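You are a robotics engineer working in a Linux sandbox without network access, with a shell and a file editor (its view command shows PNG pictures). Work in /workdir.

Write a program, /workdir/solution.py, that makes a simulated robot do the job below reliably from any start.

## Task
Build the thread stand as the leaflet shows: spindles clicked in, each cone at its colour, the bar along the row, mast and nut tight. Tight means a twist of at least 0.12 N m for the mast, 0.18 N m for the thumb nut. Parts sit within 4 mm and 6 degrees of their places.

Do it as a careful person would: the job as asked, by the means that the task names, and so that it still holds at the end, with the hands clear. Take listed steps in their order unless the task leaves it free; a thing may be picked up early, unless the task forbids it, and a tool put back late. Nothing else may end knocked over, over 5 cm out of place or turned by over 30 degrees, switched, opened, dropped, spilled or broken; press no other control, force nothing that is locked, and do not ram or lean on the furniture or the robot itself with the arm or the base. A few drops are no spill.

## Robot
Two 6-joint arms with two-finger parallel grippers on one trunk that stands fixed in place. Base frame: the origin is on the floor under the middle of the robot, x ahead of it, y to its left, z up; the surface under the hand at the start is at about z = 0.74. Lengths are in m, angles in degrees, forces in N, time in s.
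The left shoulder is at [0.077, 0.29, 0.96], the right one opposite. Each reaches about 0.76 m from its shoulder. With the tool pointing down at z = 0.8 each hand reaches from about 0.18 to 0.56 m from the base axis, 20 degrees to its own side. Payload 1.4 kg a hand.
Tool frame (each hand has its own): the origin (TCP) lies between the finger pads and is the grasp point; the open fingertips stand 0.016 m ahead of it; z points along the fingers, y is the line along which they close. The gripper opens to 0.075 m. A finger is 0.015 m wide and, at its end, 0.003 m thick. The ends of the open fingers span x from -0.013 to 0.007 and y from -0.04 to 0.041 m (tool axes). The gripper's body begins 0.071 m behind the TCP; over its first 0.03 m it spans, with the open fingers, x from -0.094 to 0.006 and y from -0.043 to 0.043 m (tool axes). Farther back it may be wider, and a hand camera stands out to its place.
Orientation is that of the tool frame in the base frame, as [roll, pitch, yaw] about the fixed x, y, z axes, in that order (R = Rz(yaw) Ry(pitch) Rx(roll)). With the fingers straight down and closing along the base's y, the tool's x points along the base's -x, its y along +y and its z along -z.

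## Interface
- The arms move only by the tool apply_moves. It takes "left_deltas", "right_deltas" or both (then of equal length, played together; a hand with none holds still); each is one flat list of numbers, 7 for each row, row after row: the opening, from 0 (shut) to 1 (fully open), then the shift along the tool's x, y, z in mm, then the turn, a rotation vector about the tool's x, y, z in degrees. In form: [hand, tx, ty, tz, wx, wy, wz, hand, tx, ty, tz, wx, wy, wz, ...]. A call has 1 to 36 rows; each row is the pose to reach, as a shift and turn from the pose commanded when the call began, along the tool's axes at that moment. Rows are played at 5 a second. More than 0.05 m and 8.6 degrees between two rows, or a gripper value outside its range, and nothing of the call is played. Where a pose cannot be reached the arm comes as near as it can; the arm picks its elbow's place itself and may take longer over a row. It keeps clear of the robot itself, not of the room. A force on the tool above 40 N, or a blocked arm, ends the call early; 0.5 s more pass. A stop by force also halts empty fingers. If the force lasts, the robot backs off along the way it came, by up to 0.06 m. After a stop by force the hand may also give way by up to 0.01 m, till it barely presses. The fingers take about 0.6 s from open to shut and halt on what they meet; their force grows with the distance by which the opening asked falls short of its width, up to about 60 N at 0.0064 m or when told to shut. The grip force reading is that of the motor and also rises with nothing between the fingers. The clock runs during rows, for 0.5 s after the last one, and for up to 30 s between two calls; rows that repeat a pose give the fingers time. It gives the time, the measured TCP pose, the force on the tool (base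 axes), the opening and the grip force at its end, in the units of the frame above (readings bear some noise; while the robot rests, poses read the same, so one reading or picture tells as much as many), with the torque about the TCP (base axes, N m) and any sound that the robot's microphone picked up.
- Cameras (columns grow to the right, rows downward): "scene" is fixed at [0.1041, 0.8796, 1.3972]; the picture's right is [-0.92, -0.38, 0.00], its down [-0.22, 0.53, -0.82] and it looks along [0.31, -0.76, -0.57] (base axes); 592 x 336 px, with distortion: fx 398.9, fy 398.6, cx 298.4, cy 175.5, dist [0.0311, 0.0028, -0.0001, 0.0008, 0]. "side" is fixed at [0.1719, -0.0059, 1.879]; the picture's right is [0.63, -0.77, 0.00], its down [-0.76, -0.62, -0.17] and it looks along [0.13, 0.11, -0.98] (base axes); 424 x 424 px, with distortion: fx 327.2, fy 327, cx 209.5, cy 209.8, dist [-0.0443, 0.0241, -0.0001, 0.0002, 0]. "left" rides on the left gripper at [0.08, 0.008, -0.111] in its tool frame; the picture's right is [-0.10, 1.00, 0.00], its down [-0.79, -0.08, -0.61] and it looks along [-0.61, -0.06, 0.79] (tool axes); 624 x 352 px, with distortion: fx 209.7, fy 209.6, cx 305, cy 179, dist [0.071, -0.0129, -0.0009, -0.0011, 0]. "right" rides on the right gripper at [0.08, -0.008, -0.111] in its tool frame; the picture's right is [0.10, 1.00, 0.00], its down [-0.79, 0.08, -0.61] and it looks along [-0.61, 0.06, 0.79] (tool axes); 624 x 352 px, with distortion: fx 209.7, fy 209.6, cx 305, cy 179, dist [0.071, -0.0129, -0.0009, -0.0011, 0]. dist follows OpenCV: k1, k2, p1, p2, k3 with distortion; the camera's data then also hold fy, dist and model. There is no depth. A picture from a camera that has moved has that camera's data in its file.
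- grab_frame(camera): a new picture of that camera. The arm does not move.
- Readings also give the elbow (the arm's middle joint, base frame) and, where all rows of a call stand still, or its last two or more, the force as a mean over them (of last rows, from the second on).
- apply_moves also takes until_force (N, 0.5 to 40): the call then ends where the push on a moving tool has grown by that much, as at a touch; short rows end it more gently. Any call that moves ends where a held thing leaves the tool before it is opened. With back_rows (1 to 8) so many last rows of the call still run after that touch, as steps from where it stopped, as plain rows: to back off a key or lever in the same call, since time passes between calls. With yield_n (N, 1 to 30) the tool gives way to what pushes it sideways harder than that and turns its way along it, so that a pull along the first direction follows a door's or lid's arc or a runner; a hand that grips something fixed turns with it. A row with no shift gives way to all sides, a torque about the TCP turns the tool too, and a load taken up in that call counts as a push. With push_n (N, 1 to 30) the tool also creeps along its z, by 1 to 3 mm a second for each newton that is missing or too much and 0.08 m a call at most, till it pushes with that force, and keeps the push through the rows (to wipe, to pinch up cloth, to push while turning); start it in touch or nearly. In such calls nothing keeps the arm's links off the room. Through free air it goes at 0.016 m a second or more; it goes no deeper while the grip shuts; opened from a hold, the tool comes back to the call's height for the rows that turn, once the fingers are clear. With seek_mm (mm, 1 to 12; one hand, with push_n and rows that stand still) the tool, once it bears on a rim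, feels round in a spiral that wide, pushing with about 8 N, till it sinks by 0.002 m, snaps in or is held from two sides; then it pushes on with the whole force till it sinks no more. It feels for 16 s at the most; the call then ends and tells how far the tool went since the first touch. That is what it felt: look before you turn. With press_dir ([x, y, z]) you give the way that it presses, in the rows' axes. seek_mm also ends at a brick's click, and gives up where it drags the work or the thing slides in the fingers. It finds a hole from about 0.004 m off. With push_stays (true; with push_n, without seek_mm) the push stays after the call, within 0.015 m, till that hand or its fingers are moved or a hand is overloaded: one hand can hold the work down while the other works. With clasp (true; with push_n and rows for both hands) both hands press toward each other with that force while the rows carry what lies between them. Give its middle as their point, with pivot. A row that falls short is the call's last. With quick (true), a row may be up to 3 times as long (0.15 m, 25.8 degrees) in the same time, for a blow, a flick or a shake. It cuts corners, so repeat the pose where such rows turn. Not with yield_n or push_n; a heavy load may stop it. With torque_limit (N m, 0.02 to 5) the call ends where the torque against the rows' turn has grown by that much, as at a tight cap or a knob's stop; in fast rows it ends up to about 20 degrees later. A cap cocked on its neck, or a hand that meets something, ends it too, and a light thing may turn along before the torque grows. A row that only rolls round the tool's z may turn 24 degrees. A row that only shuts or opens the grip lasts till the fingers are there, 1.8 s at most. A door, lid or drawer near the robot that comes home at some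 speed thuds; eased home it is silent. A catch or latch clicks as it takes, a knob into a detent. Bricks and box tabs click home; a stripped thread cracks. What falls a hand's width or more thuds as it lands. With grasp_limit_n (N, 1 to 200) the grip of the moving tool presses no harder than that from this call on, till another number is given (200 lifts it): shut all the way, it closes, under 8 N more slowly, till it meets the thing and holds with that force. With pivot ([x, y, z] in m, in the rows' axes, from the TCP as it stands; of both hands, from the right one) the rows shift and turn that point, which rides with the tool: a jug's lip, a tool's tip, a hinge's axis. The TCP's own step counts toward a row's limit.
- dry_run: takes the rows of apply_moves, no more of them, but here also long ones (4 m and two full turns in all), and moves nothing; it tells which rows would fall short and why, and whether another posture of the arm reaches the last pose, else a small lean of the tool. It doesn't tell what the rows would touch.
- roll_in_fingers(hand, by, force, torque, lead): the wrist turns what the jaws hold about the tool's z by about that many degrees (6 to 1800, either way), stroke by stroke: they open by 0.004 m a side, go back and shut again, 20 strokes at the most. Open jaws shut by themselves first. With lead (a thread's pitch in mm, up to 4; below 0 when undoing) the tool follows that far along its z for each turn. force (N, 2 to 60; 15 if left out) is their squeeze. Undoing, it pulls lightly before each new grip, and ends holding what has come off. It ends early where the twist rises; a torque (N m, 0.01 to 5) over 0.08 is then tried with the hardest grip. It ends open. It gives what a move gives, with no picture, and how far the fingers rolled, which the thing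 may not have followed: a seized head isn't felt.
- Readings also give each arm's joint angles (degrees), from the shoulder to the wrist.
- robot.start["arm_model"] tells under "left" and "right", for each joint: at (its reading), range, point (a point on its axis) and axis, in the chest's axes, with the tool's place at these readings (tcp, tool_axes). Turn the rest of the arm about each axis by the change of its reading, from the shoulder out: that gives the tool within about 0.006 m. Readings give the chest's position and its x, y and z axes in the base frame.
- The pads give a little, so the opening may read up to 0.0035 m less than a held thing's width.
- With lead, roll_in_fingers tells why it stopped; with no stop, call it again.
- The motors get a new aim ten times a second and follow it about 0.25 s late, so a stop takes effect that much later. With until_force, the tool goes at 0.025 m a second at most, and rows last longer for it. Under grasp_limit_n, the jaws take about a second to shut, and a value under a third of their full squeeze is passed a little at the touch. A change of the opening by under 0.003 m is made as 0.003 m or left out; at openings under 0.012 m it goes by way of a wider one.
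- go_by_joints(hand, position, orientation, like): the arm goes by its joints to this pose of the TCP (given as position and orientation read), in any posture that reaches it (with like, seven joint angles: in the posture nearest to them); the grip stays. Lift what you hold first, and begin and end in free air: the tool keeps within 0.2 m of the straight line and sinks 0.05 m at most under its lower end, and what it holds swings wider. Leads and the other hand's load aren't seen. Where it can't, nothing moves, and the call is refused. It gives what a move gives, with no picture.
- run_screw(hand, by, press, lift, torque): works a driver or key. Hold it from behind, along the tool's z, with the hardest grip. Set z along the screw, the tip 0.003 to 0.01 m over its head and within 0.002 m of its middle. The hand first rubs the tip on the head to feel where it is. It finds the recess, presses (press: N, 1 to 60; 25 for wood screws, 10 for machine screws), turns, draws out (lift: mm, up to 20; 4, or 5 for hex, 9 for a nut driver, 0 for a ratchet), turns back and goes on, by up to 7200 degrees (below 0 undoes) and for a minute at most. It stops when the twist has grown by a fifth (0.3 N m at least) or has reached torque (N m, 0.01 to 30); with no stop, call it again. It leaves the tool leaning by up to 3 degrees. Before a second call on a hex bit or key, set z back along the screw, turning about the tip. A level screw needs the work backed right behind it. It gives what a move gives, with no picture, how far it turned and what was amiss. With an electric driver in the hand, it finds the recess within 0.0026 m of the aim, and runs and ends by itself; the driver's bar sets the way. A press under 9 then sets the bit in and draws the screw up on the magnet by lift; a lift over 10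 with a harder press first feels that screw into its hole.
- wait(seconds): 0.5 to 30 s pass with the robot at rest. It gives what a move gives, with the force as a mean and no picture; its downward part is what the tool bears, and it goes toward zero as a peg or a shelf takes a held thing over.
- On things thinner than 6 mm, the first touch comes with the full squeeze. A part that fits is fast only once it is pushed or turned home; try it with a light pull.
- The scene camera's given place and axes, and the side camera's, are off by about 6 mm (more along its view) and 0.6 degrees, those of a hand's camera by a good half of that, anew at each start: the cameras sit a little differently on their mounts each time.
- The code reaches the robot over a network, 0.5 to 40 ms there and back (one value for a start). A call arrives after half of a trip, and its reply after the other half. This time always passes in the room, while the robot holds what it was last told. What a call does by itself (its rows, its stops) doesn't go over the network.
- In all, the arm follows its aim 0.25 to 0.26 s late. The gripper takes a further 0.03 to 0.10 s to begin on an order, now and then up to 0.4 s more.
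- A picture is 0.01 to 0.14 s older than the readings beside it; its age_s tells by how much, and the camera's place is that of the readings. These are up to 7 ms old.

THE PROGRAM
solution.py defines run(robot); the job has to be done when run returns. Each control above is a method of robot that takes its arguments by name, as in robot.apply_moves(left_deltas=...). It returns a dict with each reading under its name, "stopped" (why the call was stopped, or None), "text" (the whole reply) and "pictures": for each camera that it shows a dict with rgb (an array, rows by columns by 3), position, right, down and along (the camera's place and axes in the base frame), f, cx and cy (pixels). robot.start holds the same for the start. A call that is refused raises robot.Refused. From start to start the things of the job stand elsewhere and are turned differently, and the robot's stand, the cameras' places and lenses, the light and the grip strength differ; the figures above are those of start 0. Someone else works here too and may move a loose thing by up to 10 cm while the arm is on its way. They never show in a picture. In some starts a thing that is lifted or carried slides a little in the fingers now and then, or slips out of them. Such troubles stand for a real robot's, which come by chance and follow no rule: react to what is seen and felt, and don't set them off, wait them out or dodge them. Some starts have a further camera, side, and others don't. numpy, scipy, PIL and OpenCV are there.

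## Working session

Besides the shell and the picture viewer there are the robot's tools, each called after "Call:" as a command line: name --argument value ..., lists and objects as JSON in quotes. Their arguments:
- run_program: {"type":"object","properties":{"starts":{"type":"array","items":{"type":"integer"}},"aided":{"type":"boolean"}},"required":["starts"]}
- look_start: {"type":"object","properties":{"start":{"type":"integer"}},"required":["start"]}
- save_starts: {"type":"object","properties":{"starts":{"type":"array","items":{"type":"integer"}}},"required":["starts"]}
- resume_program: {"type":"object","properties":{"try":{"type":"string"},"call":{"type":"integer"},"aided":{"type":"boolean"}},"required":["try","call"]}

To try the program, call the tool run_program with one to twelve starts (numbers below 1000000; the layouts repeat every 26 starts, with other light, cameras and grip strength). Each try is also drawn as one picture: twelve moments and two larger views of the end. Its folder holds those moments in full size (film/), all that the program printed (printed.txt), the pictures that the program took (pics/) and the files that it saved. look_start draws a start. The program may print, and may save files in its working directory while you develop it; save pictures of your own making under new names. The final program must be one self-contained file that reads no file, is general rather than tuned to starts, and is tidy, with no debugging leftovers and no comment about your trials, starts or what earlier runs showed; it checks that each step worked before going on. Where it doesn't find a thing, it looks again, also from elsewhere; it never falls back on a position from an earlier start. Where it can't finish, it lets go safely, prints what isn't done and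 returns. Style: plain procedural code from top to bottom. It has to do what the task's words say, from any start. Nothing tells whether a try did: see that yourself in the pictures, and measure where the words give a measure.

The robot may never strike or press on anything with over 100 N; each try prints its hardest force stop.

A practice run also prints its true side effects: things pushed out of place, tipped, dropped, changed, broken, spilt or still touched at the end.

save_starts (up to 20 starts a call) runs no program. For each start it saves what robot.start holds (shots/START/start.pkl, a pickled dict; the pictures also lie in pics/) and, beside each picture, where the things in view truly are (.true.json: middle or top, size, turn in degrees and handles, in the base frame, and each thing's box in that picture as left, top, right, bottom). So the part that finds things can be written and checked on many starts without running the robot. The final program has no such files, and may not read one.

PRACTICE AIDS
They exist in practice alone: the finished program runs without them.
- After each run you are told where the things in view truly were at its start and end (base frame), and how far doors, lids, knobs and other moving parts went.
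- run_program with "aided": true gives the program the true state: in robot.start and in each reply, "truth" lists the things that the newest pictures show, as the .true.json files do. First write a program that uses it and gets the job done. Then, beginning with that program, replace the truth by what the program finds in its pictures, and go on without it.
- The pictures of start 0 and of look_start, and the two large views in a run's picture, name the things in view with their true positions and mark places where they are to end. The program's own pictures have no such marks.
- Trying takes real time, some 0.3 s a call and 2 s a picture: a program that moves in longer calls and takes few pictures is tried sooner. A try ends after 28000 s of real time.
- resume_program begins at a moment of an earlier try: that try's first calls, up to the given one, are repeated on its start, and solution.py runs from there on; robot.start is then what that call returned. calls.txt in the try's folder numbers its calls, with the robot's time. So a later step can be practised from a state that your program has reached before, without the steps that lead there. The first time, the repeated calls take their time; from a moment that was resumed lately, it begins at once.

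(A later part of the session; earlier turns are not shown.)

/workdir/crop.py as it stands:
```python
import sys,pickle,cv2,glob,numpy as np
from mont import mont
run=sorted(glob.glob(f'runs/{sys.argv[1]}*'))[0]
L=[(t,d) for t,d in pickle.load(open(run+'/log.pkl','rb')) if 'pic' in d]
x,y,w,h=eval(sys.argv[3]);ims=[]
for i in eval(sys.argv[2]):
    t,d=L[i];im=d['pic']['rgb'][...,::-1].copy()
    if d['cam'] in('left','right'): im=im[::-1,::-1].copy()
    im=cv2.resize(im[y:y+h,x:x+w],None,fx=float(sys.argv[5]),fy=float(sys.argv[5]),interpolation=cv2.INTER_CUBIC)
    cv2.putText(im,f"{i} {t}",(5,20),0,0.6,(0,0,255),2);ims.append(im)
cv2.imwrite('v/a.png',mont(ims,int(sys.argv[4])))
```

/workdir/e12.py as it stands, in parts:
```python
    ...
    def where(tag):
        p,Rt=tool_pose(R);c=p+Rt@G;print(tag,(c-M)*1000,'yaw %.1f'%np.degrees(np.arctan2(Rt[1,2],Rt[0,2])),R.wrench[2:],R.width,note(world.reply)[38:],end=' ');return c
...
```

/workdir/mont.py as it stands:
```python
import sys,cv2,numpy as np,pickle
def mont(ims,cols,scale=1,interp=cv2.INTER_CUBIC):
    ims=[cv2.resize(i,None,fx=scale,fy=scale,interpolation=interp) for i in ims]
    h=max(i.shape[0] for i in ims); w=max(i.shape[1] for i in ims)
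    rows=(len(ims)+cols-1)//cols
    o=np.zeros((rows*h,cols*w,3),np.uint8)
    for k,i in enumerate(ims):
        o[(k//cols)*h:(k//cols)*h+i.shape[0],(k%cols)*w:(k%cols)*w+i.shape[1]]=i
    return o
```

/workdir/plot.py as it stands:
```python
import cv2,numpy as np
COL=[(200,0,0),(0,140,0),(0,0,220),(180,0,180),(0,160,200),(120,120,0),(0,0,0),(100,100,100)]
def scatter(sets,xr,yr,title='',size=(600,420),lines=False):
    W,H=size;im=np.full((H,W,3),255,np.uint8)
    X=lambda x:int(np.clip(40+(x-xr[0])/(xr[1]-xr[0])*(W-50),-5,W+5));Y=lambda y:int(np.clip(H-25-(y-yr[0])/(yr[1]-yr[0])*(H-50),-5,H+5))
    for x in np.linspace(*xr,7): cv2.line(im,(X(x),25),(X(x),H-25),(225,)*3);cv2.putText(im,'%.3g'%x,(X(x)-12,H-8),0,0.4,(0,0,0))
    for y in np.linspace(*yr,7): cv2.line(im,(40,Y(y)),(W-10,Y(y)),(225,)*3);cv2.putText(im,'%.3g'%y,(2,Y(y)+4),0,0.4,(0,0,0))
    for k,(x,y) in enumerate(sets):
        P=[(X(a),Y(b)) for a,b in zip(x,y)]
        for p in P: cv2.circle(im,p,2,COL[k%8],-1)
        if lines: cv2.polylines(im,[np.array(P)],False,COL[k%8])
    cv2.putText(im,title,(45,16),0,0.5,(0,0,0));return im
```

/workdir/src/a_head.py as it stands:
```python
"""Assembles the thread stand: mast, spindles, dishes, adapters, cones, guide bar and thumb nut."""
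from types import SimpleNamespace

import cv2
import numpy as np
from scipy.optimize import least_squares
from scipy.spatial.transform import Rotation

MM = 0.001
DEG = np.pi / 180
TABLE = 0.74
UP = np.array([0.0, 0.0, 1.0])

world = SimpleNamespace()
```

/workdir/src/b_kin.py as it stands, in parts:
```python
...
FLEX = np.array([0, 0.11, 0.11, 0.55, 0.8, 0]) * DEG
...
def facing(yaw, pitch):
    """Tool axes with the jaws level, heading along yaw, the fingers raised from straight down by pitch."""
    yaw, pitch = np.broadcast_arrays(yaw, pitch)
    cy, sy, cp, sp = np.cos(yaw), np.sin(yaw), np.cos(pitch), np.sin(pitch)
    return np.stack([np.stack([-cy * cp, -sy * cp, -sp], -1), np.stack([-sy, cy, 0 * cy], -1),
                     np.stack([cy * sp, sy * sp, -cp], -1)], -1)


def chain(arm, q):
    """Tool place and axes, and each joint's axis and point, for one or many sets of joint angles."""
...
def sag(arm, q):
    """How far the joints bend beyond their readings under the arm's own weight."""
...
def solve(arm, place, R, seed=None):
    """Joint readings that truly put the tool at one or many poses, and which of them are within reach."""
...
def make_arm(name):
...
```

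Call:
resume_program --try "035_start1" --call 532 --aided true

```text
start 1: the program ran to its end; ended at 1607 s after 160 calls; force stops 0; side effects: ts nut is still touched; picture: runs/036_start1/film.png
truly, at the start (base frame, m): thread stand base middle [0.42, 0.034, 0.755], turned -95.0 degrees; cone dish middle [0.612, -0.39, 0.747], turned -3.0 degrees; cone adapter middle [0.49, 0.332, 0.761], turned 42.0 degrees; yellow thread cone middle [0.413, 0.294, 0.796], turned -100.0 degrees; cone dish middle [0.452, -0.289, 0.747], turned 85.0 degrees; cone adapter middle [0.559, 0.234, 0.761], turned 79.0 degrees; orange thread cone middle [0.3, 0.273, 0.796], turned -170.0 degrees; cone dish middle [0.292, -0.207, 0.747], turned -73.0 degrees; cone adapter middle [0.571, 0.159, 0.761], turned -15.0 degrees; teal thread cone middle [0.453, 0.437, 0.796], turned -162.0 degrees; cone dish middle [0.296, -0.322, 0.747], turned -163.0 degrees; cone adapter middle [0.537, -0.014, 0.761], turned -90.0 degrees; purple thread cone middle [0.317, 0.444, 0.796], turned -152.0 degrees; thread guide bar middle [0.294, 0.025, 0.758], turned -78.0 degrees; spindle middle [0.545, -0.088, 0.799], turned -88.0 degrees; spindle middle [0.547, -0.133, 0.799], turned -88.0 degrees
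truly, at the end (base frame, m): thread stand base middle [0.42, 0.034, 0.755], turned -95.0 degrees; cone dish middle [0.612, -0.39, 0.747], turned -3.0 degrees; cone adapter middle [0.49, 0.332, 0.761], turned 42.0 degrees; yellow thread cone middle [0.413, 0.294, 0.796], turned -100.0 degrees; cone dish middle [0.413, -0.106, 0.781], turned 104.0 degrees; cone adapter middle [0.559, 0.234, 0.761], turned 79.0 degrees; orange thread cone middle [0.3, 0.273, 0.796], turned -170.0 degrees; cone dish middle [0.292, -0.207, 0.747], turned -73.0 degrees; cone adapter middle [0.571, 0.159, 0.761], turned -15.0 degrees; teal thread cone middle [0.453, 0.437, 0.796], turned -162.0 degrees; cone dish middle [0.296, -0.322, 0.747], turned -163.0 degrees; purple thread cone middle [0.413, -0.106, 0.833], turned 124.0 degrees; thread guide bar middle [0.425, 0.033, 0.974], turned -95.0 degrees; spindle middle [0.545, -0.088, 0.799], turned -89.0 degrees; spindle middle [0.546, -0.133, 0.799], turned -89.0 degrees; spindle middle [0.547, -0.178, 0.799], turned -89.0 degrees
.06] 0.0248  [([0.425, 0.033, 0.974], -95.0, 0)]
stroke 2 [ -1.07   0.34 254.11] yaw -7.2 [ 0.7  -0.01  0.11 -0.01] 0.0247  [([0.425, 0.033, 0.974], -95.0, 0)]
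stroke 3 [ -0.3   -0.35 255.72] yaw -7.4 [ 0.6   0.08 -0.02  0.03] 0.0239  [([0.425, 0.033, 0.974], -95.0, 0)]
stroke 4 [ -0.25  -0.03 253.94] yaw -7.6 [ 0.1  -0.12  0.05  0.03] 0.0242  [([0.425, 0.033, 0.974], -95.0, 0)]
stroke 5 [ -0.57  -0.27 253.89] yaw -7.3 [ 0.7  -0.1   0.12  0.04] 0.0247  [([0.425, 0.033, 0.974], -95.0, 0)]
stroke 6 [  0.02  -0.38 253.3 ] yaw -7.4 [-0.4  -0.08  0.07  0.02] 0.0248  [([0.425, 0.033, 0.974], -95.0, 0)]
stroke 7 [  0.53  -0.16 254.28] yaw -7.4 [ 0.9  -0.01 -0.04  0.04] 0.0241  [([0.425, 0.033, 0.974], -95.0, 0)]
stroke 8 [  0.41  -0.68 254.5 ] yaw -7.4 [-0.1  -0.11  0.08  0.04] 0.0239  [([0.425, 0.033, 0.974], -95.0, 0)]
stroke 9 [ -1.05   0.37 252.52] yaw -7.4 [-0.7  -0.04  0.1   0.02] 0.0246  [([0.425, 0.033, 0.974], -95.0, 0)]
stroke 10 [ -0.77   0.39 253.01] yaw -7.4 [-0.2  -0.02  0.11  0.07] 0.0248  [([0.425, 0.033, 0.974], -95.0, 0)]
stroke 11 [ -1.14  -0.27 253.43] yaw -7.4 [-0.4   0.1   0.01 -0.01] 0.0242  [([0.425, 0.033, 0.974], -95.0, 0)]
stroke 12 [  0.87  -0.41 253.06] yaw -7.8 [ 0.2  -0.14  0.16  0.07] 0.0238  [([0.425, 0.033, 0.974], -95.0, 0)]
stroke 13 [ -0.38   0.04 251.4 ] yaw -7.5 [ 0.1  -0.07  0.09  0.01] 0.0245  [([0.425, 0.033, 0.974], -95.0, 0)]
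stroke 14 [ -0.16  -0.21 251.6 ] yaw -7.5 [-0.8  -0.05  0.04 -0.01] 0.0248  [([0.425, 0.033, 0.974], -95.0, 0)]
stroke 15 [ -0.2   -0.38 251.75] yaw -7.6 [-0.6  -0.05  0.06 -0.03] 0.0245  [([0.425, 0.033, 0.974], -95.0, 0)]
stroke 16 [ -0.71   0.09 250.95] yaw -7.5 [-0.2   0.08  0.11  0.03] 0.024  [([0.425, 0.033, 0.974], -95.0, 0)]
stroke 17 [ -0.45  -0.08 250.74] yaw -7.6 [ 0.3   0.04  0.06 -0.02] 0.0242  [([0.425, 0.033, 0.974], -95.0, 0)]
stroke 18 [ -0.15  -0.02 250.53] yaw -7.5 [ 0.5  -0.07  0.08  0.02] 0.0247  [([0.425, 0.033, 0.974], -95.0, 0)]
stroke 19 [  0.     0.09 250.22] yaw -7.6 [ 0.8  -0.02  0.04  0.02] 0.0247  [([0.425, 0.033, 0.974], -95.0, 0)]
stroke 20 [  0.48   0.17 250.54] yaw -6.9 [-1.   -0.07  0.17  0.38] 0.0239  [([0.425, 0.033, 0.974], -95.0, 0)]
stroke 21 [  0.18   0.42 249.74] yaw -6.6 [ 0.6   0.14 -0.02  0.3 ] 0.0248  [([0.425, 0.033, 0.974], -95.0, 0)]
stroke 22 [  0.91   0.48 249.94] yaw -6.7 [-0.3   0.11  0.06  0.28] 0.0248  [([0.425, 0.033, 0.974], -95.0, 0)]
stroke 23 [  0.16   0.35 249.57] yaw -6.7 [0.7  0.13 0.1  0.33] 0.0248  [([0.425, 0.033, 0.974], -95.0, 0)]
```

```bash
cd /workdir && python crop.py 036 "list(range(0,len(L)-3,3))+[-3,-2,-1]" "(240,150,150,100)" 5 2.4; head -12 runs/036_start1/printed.txt
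```

```text
start [  5.06  -0.89 257.64] yaw -7.5 [-1.    0.13 -0.01  0.  ] 0.0238  stroke 0 [ -0.03  -0.74 256.8 ] yaw -7.3 [-1.7  -0.02 -0.03  0.05] 0.0242  [([0.425, 0.033, 0.974], -95.0, 0)]
stroke 1 [ -0.96   0.21 255.62] yaw -7.5 [ 1.1  -0.01  0.13  0.06] 0.0248  [([0.425, 0.033, 0.974], -95.0, 0)]
stroke 2 [ -1.07   0.34 254.11] yaw -7.2 [ 0.7  -0.01  0.11 -0.01] 0.0247  [([0.425, 0.033, 0.974], -95.0, 0)]
stroke 3 [ -0.3   -0.35 255.72] yaw -7.4 [ 0.6   0.08 -0.02  0.03] 0.0239  [([0.425, 0.033, 0.974], -95.0, 0)]
stroke 4 [ -0.25  -0.03 253.94] yaw -7.6 [ 0.1  -0.12  0.05  0.03] 0.0242  [([0.425, 0.033, 0.974], -95.0, 0)]
stroke 5 [ -0.57  -0.27 253.89] yaw -7.3 [ 0.7  -0.1   0.12  0.04] 0.0247  [([0.425, 0.033, 0.974], -95.0, 0)]
stroke 6 [  0.02  -0.38 253.3 ] yaw -7.4 [-0.4  -0.08  0.07  0.02] 0.0248  [([0.425, 0.033, 0.974], -95.0, 0)]
stroke 7 [  0.53  -0.16 254.28] yaw -7.4 [ 0.9  -0.01 -0.04  0.04] 0.0241  [([0.425, 0.033, 0.974], -95.0, 0)]
stroke 8 [  0.41  -0.68 254.5 ] yaw -7.4 [-0.1  -0.11  0.08  0.04] 0.0239  [([0.425, 0.033, 0.974], -95.0, 0)]
stroke 9 [ -1.05   0.37 252.52] yaw -7.4 [-0.7  -0.04  0.1   0.02] 0.0246  [([0.425, 0.033, 0.974], -95.0, 0)]
stroke 10 [ -0.77   0.39 253.01] yaw -7.4 [-0.2  -0.02  0.11  0.07] 0.0248  [([0.425, 0.033, 0.974], -95.0, 0)]
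stroke 11 [ -1.14  -0.27 253.43] yaw -7.4 [-0.4   0.1   0.01 -0.01] 0.0242  [([0.425, 0.033, 0.974], -95.0, 0)]
```

View /workdir/v/a.png

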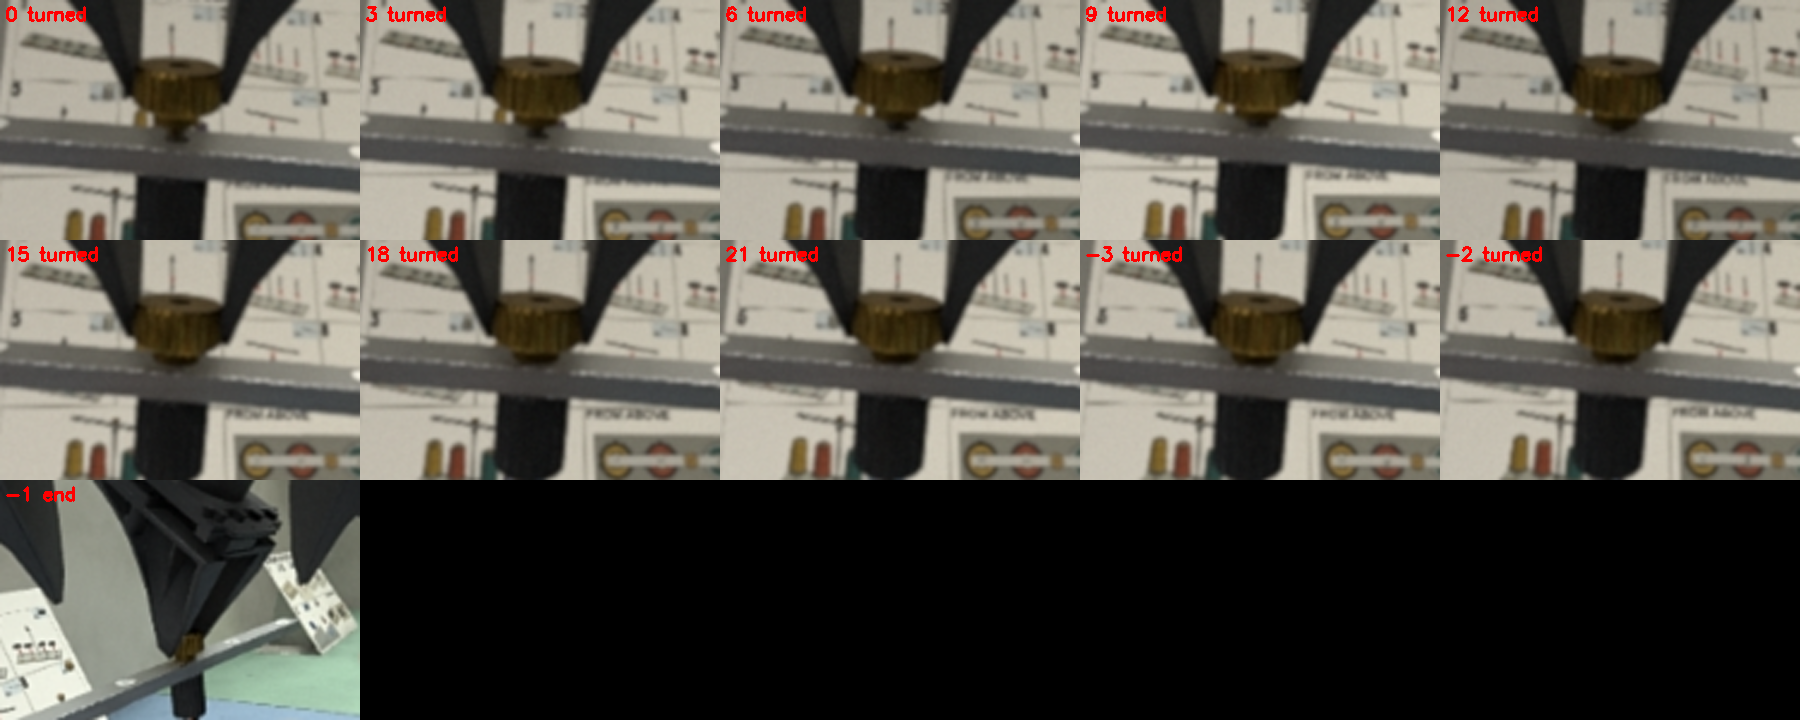

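```bash
cd /workdir && export OMP_NUM_THREADS=1 && cat > an2.py <<'E'
import pickle,glob,numpy as np,cv2
from plot import *;from mont import mont
np.set_printoptions(precision=2,suppress=True,linewidth=200)
L=[d for t,d in pickle.load(open('runs/028_start1/log.pkl','rb')) if t=='st']
c=np.array([d['c'] for d in L]);q=np.array([d['q'] for d in L]);W=np.array([d['W'] for d in L]);n=len(c)
for j in range(6):
    e=c-q[:,j];A=np.c_[e,np.ones(n),np.arange(n)/n];k=np.linalg.lstsq(A,W[:,j],rcond=None)[0]
    print(j,k,(W[:,j]-A@k).std(),'torque range',W[:,j].min(),W[:,j].max())
exec(open('src/a_head.py').read()+open('src/b_kin.py').read())
X=[]
for run in sorted(glob.glob('runs/027*')):
    LL=pickle.load(open(run+'/log.pkl','rb'));world.robot=SimpleNamespace(start=LL[0][1]['start'])
    for name in('left','right'):
        A=make_arm(name)
        for t,d in LL:
            if t=='glide' and d['name']==name:
                tq=sag(A,d['q'])/np.where(FLEX>0,FLEX,1)
                for j in (1,2,3):
                    if d['live'][j] and abs(d['q'][j]-d['q0'][j])>0.1*DEG: X.append((j,1 if d['up'][j] else -1,abs(tq[j]),(d['cmd'][j]-d['q'][j])/DEG))
X=np.array(X)
for j in(1,2,3):
    for s in(-1,1):
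        Y=X[(X[:,0]==j)&(X[:,1]==s)];print(j,s,np.polyfit(Y[:,2],Y[:,3],1),Y[:,2].min(),Y[:,2].max())
E
python an2.py; cat basefit.py fing.py
```

```text
0 [-0.27  0.01  0.06] 0.19013391222855336 torque range -0.5183837605141305 0.6056124811296576
1 [-0.32 -0.01  0.11] 0.18481083720492272 torque range -0.7302236085273589 1.00196271924153
2 [-0.35 -0.03 -0.1 ] 0.23463010014538072 torque range -0.7544170548486556 0.9422247249172527
3 [-0.07 -0.    0.01] 0.13625525455656096 torque range -0.40435165733283834 0.5072664026705745
4 [ 0.05  0.   -0.  ] 0.0912518689608246 torque range -0.2585102205010886 0.2461053256648694
5 [-0.05 -0.01  0.02] 0.03360938763743965 torque range -0.14733001757504918 0.11529812100629822
1 -1 [-0.17 -0.43] 3.3787623695988005 9.726226150470632
1 1 [0.1  0.48] 5.278559678598125 9.747066698550832
2 -1 [ 0.02 -1.38] 5.480908813541531 6.379080220195734
2 1 [-0.01  0.98] 5.431562391214229 6.3764883922502
3 -1 [-0.11 -1.37] 0.6821159128674722 1.4315080281827197
3 1 [-0.42  1.91] 0.6550855233586226 1.4315707124188755
from cam import *
G0=np.array([0.1793,0.0495,0.0,0.0286,0.0038,-0.0395,0.018,0.007,0.005])
LW=[[0.2,0.2,-1],[0.5,-0.2,-0.8],[-1,0,0],[0,-1,0]]
def model(G):
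    L=[rect(0,0,G[0],G[1],0.013,40,12,[1,0,-0.3])]
    for x,w in zip([-0.14,-0.056,0.056,0.14],LW): L.append(rect(x,G[5],G[6],G[7],0.013,6,3,w))
    for x in[-0.14,-0.056,0,0.056,0.14]: L.append(circ(x,G[8],G[3],G[4],10,[-0.4,-0.4,-0.2]))
    return cat(L)
def tobase(c,b):
    Rb=Rot.from_euler('z',b['yaw'],degrees=True).as_matrix();o=np.array(b['centre'][:2]+[0.74])
    return dict(c,R=Rb.T@c['R'],t=Rb.T@(c['t']-o))
def fingermask(rgb):
    m=(rgb.max(2)<90).astype('u1');m[-1]=1
    n,l=cv2.connectedComponents(m);m=(l==l[-1,300]).astype('u1')
    ys,xs=np.nonzero(m[:-1]);
    return cv2.dilate(m,np.ones((7,7),'u1'))
def measure(c,M,reach,img,mask):
    P,N,T,W=M;uv,n=normals(c,P,N,T)
    ok=(uv>3).all(1)&(uv<np.array(img.shape[1::-1])-4).all(1)&((P-c['t'])@c['R'][:,2]>0.03)
    ii=np.clip(uv,0,np.array(img.shape[1::-1])-1).astype(int);ok&=mask[ii[:,1],ii[:,0]]==0
    off,st=edge_search(img,np.clip(uv,-100,1000),n,W,reach)
    ok&=st>6
    return uv+n*off[:,None],n,ok
def fit(c):
    img=c['rgb'].astype('f4');mask=fingermask(c['rgb']);M=model(G0)
    # coarse: shift search
    best=None
    sm=cv2.GaussianBlur(img,(0,0),1.5)
    P,N,T,W=M
    for yaw in np.radians([-3,0,3]):
        c1=dict(c,R=Rot.from_rotvec([0,0,yaw]).as_matrix()@c['R'],t=Rot.from_rotvec([0,0,yaw]).apply(c['t']))
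        uv,n=normals(c1,P,N,T)
        D=np.mgrid[-30:31:2,-30:31:2].reshape(2,-1).T
        def S(o):
            Q=(uv[None]+D[:,None]+o*n[None]).astype('f4');return (cv2.remap(sm,Q[...,0],Q[...,1],cv2.INTER_LINEAR,borderMode=cv2.BORDER_REPLICATE)*W).sum(-1)
        sc=np.clip(S(-2)-S(2),-30,30).sum(1);k=sc.argmax()
        if best is None or sc[k]>best[0]: best=(sc[k],c1,uv+D[k])
    _,c,uv=best
    ok=(uv>0).all(1)&(uv<[624,352]).all(1)
    x=least_squares(lambda x:np.r_[(proj(moved(c,x),P[ok])-uv[ok]).ravel(),x[:3]*1000,x[3:]*100],np.zeros(6)).x;c=moved(c,x)
    for reach in(7,5,3,2,2):
        q,n,ok=measure(c,M,reach,img,mask)
        f=lambda x:((proj(moved(c,x),P[ok])-q[ok])*n[ok]).sum(1)
        r=least_squares(f,np.zeros(6),loss='cauchy',f_scale=reach*0.2,x_scale=0.01);c=moved(c,r.x)
    return c,q,n,ok,r.fun
if __name__=='__main__':
    OUT=[]
    for s in(1,5,17):
        L=pickle.load(open(f'runs/009_start{s}/log.pkl','rb'))
        b=[t for t in L[0][1]['truth'] if 'base' in t['name']][0]
        for t,r in L[1:]:
            if t not in('left','right'):continue
            c0=tobase(mkcam(r['pictures'][t]),b)
            c,q,n,ok,res=fit(c0)
            OUT.append(dict(s=s,h=t,c0=c0,c=c,q=q,n=n,ok=ok,good=(np.abs(res)<0.6).sum(),b=b,qj=r['q'],qc=r['qc'],r={k:v for k,v in r.items() if k!='pictures'}))
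    print(np.sort([o["good"] for o in OUT])[::10])
    pickle.dump(OUT,open('cal.pkl','wb'))
    Os=[o for o in OUT if o['good']>150][::3]
    def F(x):
        P=model(x[:len(G0)])[0]
        return np.concatenate([((proj(moved(o['c'],x[len(G0)+6*i:][:6]),P[o['ok']])-o['q'][o['ok']])*o['n'][o['ok']]).sum(1) for i,o in enumerate(Os)])
    r=least_squares(F,np.r_[G0,np.zeros(6*len(Os))],loss='cauchy',f_scale=0.3,x_scale=0.01,max_nfev=12)
    print(len(Os),np.round(r.x[:len(G0)]*1000,2),np.median(np.abs(r.fun)))
from cal2 import *
import os
MM=pickle.load(open('models.pkl','rb'))
V0=np.array([[-0.045,0.0,-0.02],[-0.009,0,0.017],[0.003,0,0.017],[0.003,0.003,0.017],[0.003,0.010,-0.005],[0.003,0.028,-0.035]])
NS=[12,4,2,8,10]
def fmodel(V,w):
    P=[];T=[];S=[];K=[]
    for sg in(1,-1):
        W=(V+[0,w/2,0])*[1,sg,1]
        for i,n in enumerate(NS):
            t=(np.arange(n)+0.5)/n;P.append(W[i]+(W[i+1]-W[i])*t[:,None]);T.append(np.tile(W[i+1]-W[i],(n,1)));S+=[sg]*n;K+=[i]*n
    return np.concatenate(P),np.concatenate(T),np.array(S),np.array(K)
def camof(h,x,pic):
    M=MM[1,h];return dict(mkcam(pic),R=M['Rm']@Rot.from_rotvec(x[3:]).as_matrix(),t=np.array([0.08,0.008 if h=='left' else -0.008,-0.111])+x[:3])
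def meas(c,V,w,reach):
    P,T,S,K=fmodel(V,w);uv=proj(c,P);t=proj(c,P+1e-3*T)-uv;t/=np.linalg.norm(t,axis=1)[:,None]
    n=t[:,::-1]*[1,-1]*S[:,None]
    img=np.sqrt(c['rgb'].astype('f4')*255)
    off,st=edge_search(c['rgb'].astype('f4'),uv,n,np.tile([-.33,-.33,-.33],(len(n),1)),reach)
    return uv+n*off[:,None],n,(st>12)&((K>1)|(w>0.04))
if __name__=='__main__':
    D=[];keys=[]
    for s in sorted(int(x) for x in os.listdir('shots')):
        d=pickle.load(open(f'shots/{s}/start.pkl','rb'))
        for h in('left','right'):
            keys.append((s,h));D.append((len(keys)-1,h,d['pictures'][h],0.075))
            if s in(1,5,17):
                L=pickle.load(open(f'runs/009_start{s}/log.pkl','rb'))
                D+=[(len(keys)-1,h,r['pictures'][h],r[h+'_width']) for t,r in L if t==h+'_f' and r[h+'_width']>0.005]
    X=np.zeros((len(keys),6));V=V0.copy()
    for it,reach in enumerate((12,9,6,4,3,2,2)):
        Ms=[meas(camof(h,X[k],p),V,w,reach) for k,h,p,w in D]
        base=[camof(h,np.zeros(6),p) for k,h,p,w in D]
        def res(i,x,V):
            k,h,p,w=D[i];q,n,ok=Ms[i];c=base[i];c=dict(c,R=c['R']@rodr(x[3:]/(np.linalg.norm(x[3:])+1e-12),np.linalg.norm(x[3:])),t=c['t']+x[:3])
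            return ((proj(c,fmodel(V,w)[0])-q)*n).sum(1)[ok]
        for inner in range(3):
            n=18+X.size;H=np.zeros((n,n));g=np.zeros(n);allr=[]
            for i,(k,h,p,w) in enumerate(D):
                z=np.r_[V.ravel(),X[k]];f=lambda z:res(i,z[18:],z[:18].reshape(6,3));r=f(z)
                J=np.array([(f(z+1e-5*e)-r)/1e-5 for e in np.eye(24)]).T;wt=1/(1+(r/(0.2*reach))**2)/0.3**2
                ix=np.r_[:18,18+6*k:24+6*k];H[np.ix_(ix,ix)]+=J.T@(J*wt[:,None]);g[ix]+=J.T@(r*wt);allr.append(r)
            sg=np.r_[np.full(18,0.003 if it>1 else 0.0003),np.tile([0.0035]*3+[0.006]*3,len(keys))];z=np.r_[(V-V0).ravel(),X.ravel()]
            sg[[2,17]]=1e-5
            d=-np.linalg.solve(H+np.diag(1/sg**2),g+z/sg**2);V=V+d[:18].reshape(6,3);X=X+d[18:].reshape(-1,6)
        print(reach,np.median(np.abs(np.concatenate(allr))))
    print(np.round(V*1000,1));print(X.mean(0).round(4),X.std(0).round(4))
    for k,(s,h) in enumerate(keys):
        if s in(1,5,17): print(s,h,np.round(X[k,:3]*1000,1),np.round(np.degrees(X[k,3:]),2),np.round((MM[s,h]['x'][6:9])*1000,1),np.round(np.degrees(MM[s,h]['x'][9:12]),2))
    ims=[]
    for i in(0,1,2,3,5,7):
        k,h,p,w=D[i];c=camof(h,X[k],p);ims.append(draw(c,fmodel(V,w)[0],4)[520:1000,850:1600])
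    cv2.imwrite('v/a.png',mont(ims,3,0.8))
    pickle.dump((V,X,keys),open('fing.pkl','wb'))
```

```bash
cd /workdir && export OMP_NUM_THREADS=1 && ls shots/3 shots/3/pics && python - <<'E'
import json,glob
f=sorted(glob.glob('shots/3/pics/*scene*.true.json')+glob.glob('shots/3/*scene*.true.json'))[0];d=json.load(open(f));print(type(d),str(d)[:700])
E
cat lay.py mont.py; cat > an3.py <<'E'
import pickle,os,json,glob,numpy as np,cv2
from mont import mont
from cam import *
ims=[]
for s in (0,2,3,4,6,7,8,9,10,11,12,13):
    d=pickle.load(open(f'shots/{s}/start.pkl','rb'));ims.append(d['pictures']['scene']['rgb'][...,::-1])
cv2.imwrite('v/a.png',mont(ims,3,1))
E
python an3.py
```

```text
shots/3:
pics
start.pkl

shots/3/pics:
000_left.json
000_left.png
000_left.true.json
000_right.json
000_right.png
000_right.true.json
000_scene.json
000_scene.png
000_scene.true.json
000_side.json
000_side.png
000_side.true.json
<class 'dict'> {'time_s': 0.0, 'things': [{'name': 'thread stand base', 'centre': [0.354, 0.019, 0.755], 'size': [0.36, 0.1, 0.03], 'yaw': -89.0, 'tilt': 0, 'foot_top_z': [0.74, 0.77], 'box': [216, 150, 314, 233]}, {'name': 'cone dish', 'centre': [0.225, -0.225, 0.747], 'size': [0.066, 0.066, 0.015], 'yaw': -151.0, 'tilt': 0, 'foot_top_z': [0.74, 0.755], 'box': [237, 126, 255, 139]}, {'name': 'cone adapter', 'centre': [0.481, 0.11, 0.761], 'size': [0.036, 0.034, 0.042], 'yaw': -133.0, 'tilt': 0, 'foot_top_z': [0.74, 0.782], 'box': [243, 220, 256, 237]}, {'name': 'yellow thread cone', 'centre': [0.328, 0.272, 0.796], 'size': [0.061, 0.061, 0.113], 'yaw': -94.0, 'tilt': 0, 'foot_top_z': [0.74, 0.853], 'box':
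import json,glob,pickle,numpy as np,os
from mont import *
def truth(s):
    out={}
    for f in glob.glob(f'shots/{s}/pics/*.true.json'):
        for t in json.load(open(f))['things']:
            out[(t['name'],tuple(t['centre']))]=t
    return list(out.values())
if __name__=='__main__':
    from collections import defaultdict
    D=defaultdict(list)
    for s in sorted(int(x) for x in os.listdir('shots')):
        T=truth(s)
        d=pickle.load(open(f'shots/{s}/start.pkl','rb'))
        b=[t for t in T if t['name']=='thread stand base'][0]
        print(s,list(d['pictures']),b['centre'],b['yaw'],d['chest position'],len(T))
        for t in T: D[t['name']].append(t['centre']+[t['yaw']]+t['size'])
    for k,v in D.items():
        v=np.array(v); print(k,len(v),v.min(0),v.max(0))
import sys,cv2,numpy as np,pickle
def mont(ims,cols,scale=1,interp=cv2.INTER_CUBIC):
    ims=[cv2.resize(i,None,fx=scale,fy=scale,interpolation=interp) for i in ims]
    h=max(i.shape[0] for i in ims); w=max(i.shape[1] for i in ims)
    rows=(len(ims)+cols-1)//cols
    o=np.zeros((rows*h,cols*w,3),np.uint8)
    for k,i in enumerate(ims):
        o[(k//cols)*h:(k//cols)*h+i.shape[0],(k%cols)*w:(k%cols)*w+i.shape[1]]=i
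    return o
```

View /workdir/v/a.png

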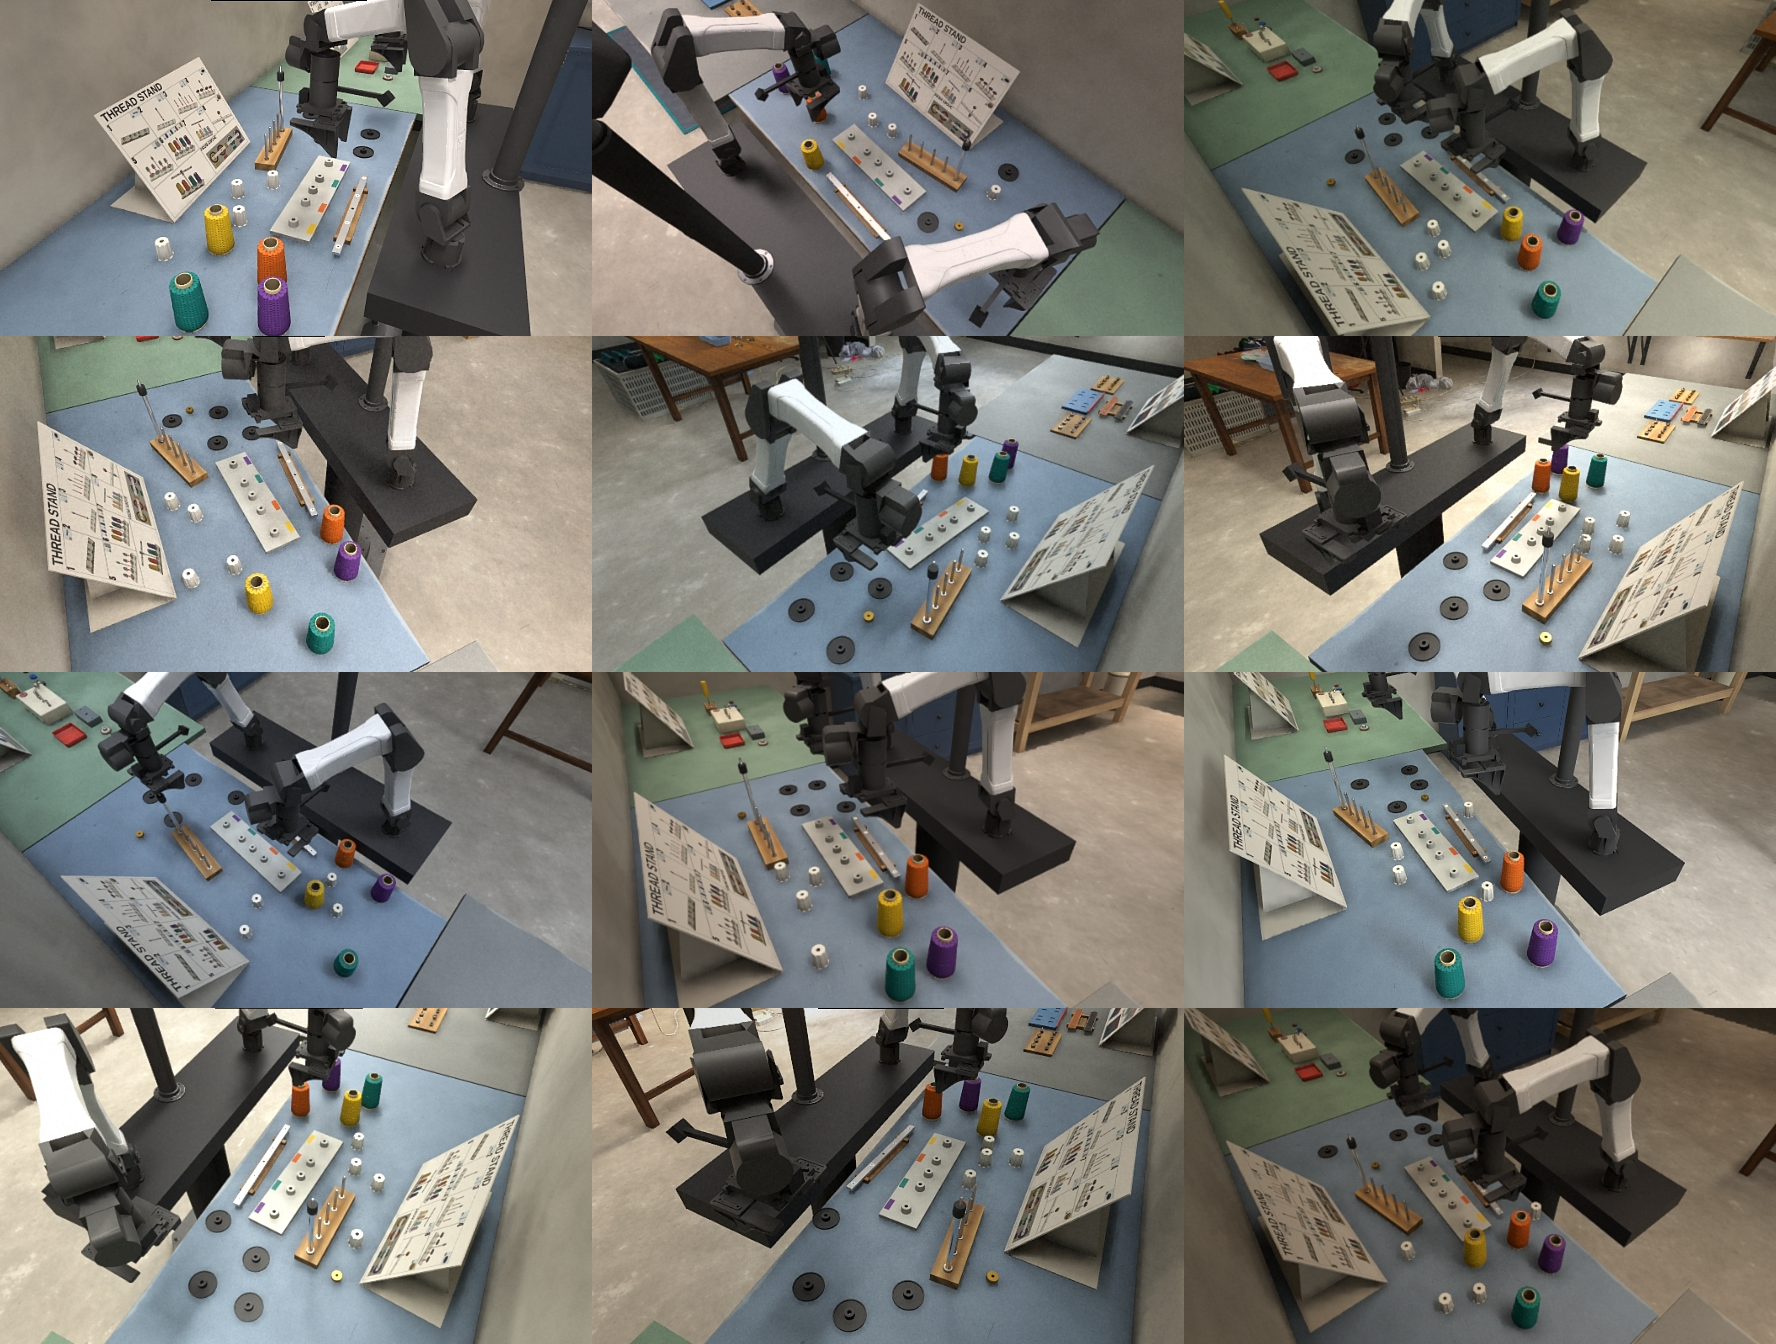

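```bash
cd /workdir && export OMP_NUM_THREADS=1 && cat > an3.py <<'E'
import pickle,os,numpy as np
exec(open('src/a_head.py').read()+open('src/b_kin.py').read())
np.set_printoptions(precision=3,suppress=True,linewidth=200)
X=[]
for s in range(26):
    d=pickle.load(open(f'shots/{s}/start.pkl','rb'));X.append(np.r_[d['chest position'],d['left_position'],d['left_orientation'],d['right_position'],d['right_orientation']])
X=np.array(X);X[:,[6,8,12,14]]%=360;print(X.min(0));print(X.max(0))
world.robot=SimpleNamespace(start=d)
A=make_arm('right');print(A.low/DEG,A.high/DEG,A.q/DEG)
q,ok=solve(A,np.array([0.45,-0.3,0.9]),facing(0,0.6));p,R,ax,pt=chain(A,q);print(q/DEG,pt,ax,(pt-p)@R,ax@R,sep='\n')
E
python an3.py; python - <<'E'
import cv2,pickle
from mont import mont
L=[d for t,d in pickle.load(open('runs/026_start1/log.pkl','rb')) if 'pic' in d]
a=cv2.imread('runs/025_start1/film.png');print(a.shape)
import glob;print(sorted(glob.glob('runs/025_start1/film/*')))
E
```

```text
[ -0.     -0.      0.96    0.256   0.089   0.956 178.2    -0.9   178.8     0.243  -0.542   0.953 178.8    -2.3   179.   ]
[  0.      0.      0.96    0.377   0.561   1.018 181.6     1.4   180.7     0.4    -0.03    1.02  181.3     1.    181.3  ]
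[-143.  -83.    7.  -83.    7. -113.] [168. 113. 170.  83. 173. 113.] [-22.12    7.176 103.517  71.49   90.825 -21.402]
[  0.037   7.569 117.711  18.361  90.019   0.03 ]
[[ 0.06  -0.3    0.919]
 [ 0.08  -0.3    0.96 ]
 [ 0.115 -0.3    1.222]
 [ 0.349 -0.3    1.129]
 [ 0.425 -0.3    1.093]
 [ 0.414 -0.3    1.041]]
[[ 0.     0.     1.   ]
 [-0.001  1.     0.   ]
 [-0.001  1.    -0.   ]
 [-0.001  1.    -0.   ]
 [-0.805 -0.    -0.593]
 [ 0.593  0.    -0.805]]
[[ 0.314 -0.    -0.243]
 [ 0.273 -0.    -0.264]
 [ 0.09  -0.    -0.454]
 [-0.044  0.    -0.24 ]
 [-0.083  0.    -0.166]
 [-0.044 -0.    -0.131]]
[[-0.593  0.    -0.805]
 [ 0.001  1.    -0.   ]
 [ 0.001  1.    -0.   ]
 [ 0.001  1.    -0.   ]
 [ 1.    -0.    -0.   ]
 [ 0.     0.     1.   ]]
(1000, 1280, 3)
['runs/025_start1/film/00_672s.png', 'runs/025_start1/film/01_711s.png', 'runs/025_start1/film/02_711s.png', 'runs/025_start1/film/03_751s.png', 'runs/025_start1/film/04_793s.png', 'runs/025_start1/film/05_836s.png', 'runs/025_start1/film/06_836s.png', 'runs/025_start1/film/07_882s.png', 'runs/025_start1/film/08_931s.png', 'runs/025_start1/film/09_931s.png', 'runs/025_start1/film/10_931s.png', 'runs/025_start1/film/11_940s.png']
```

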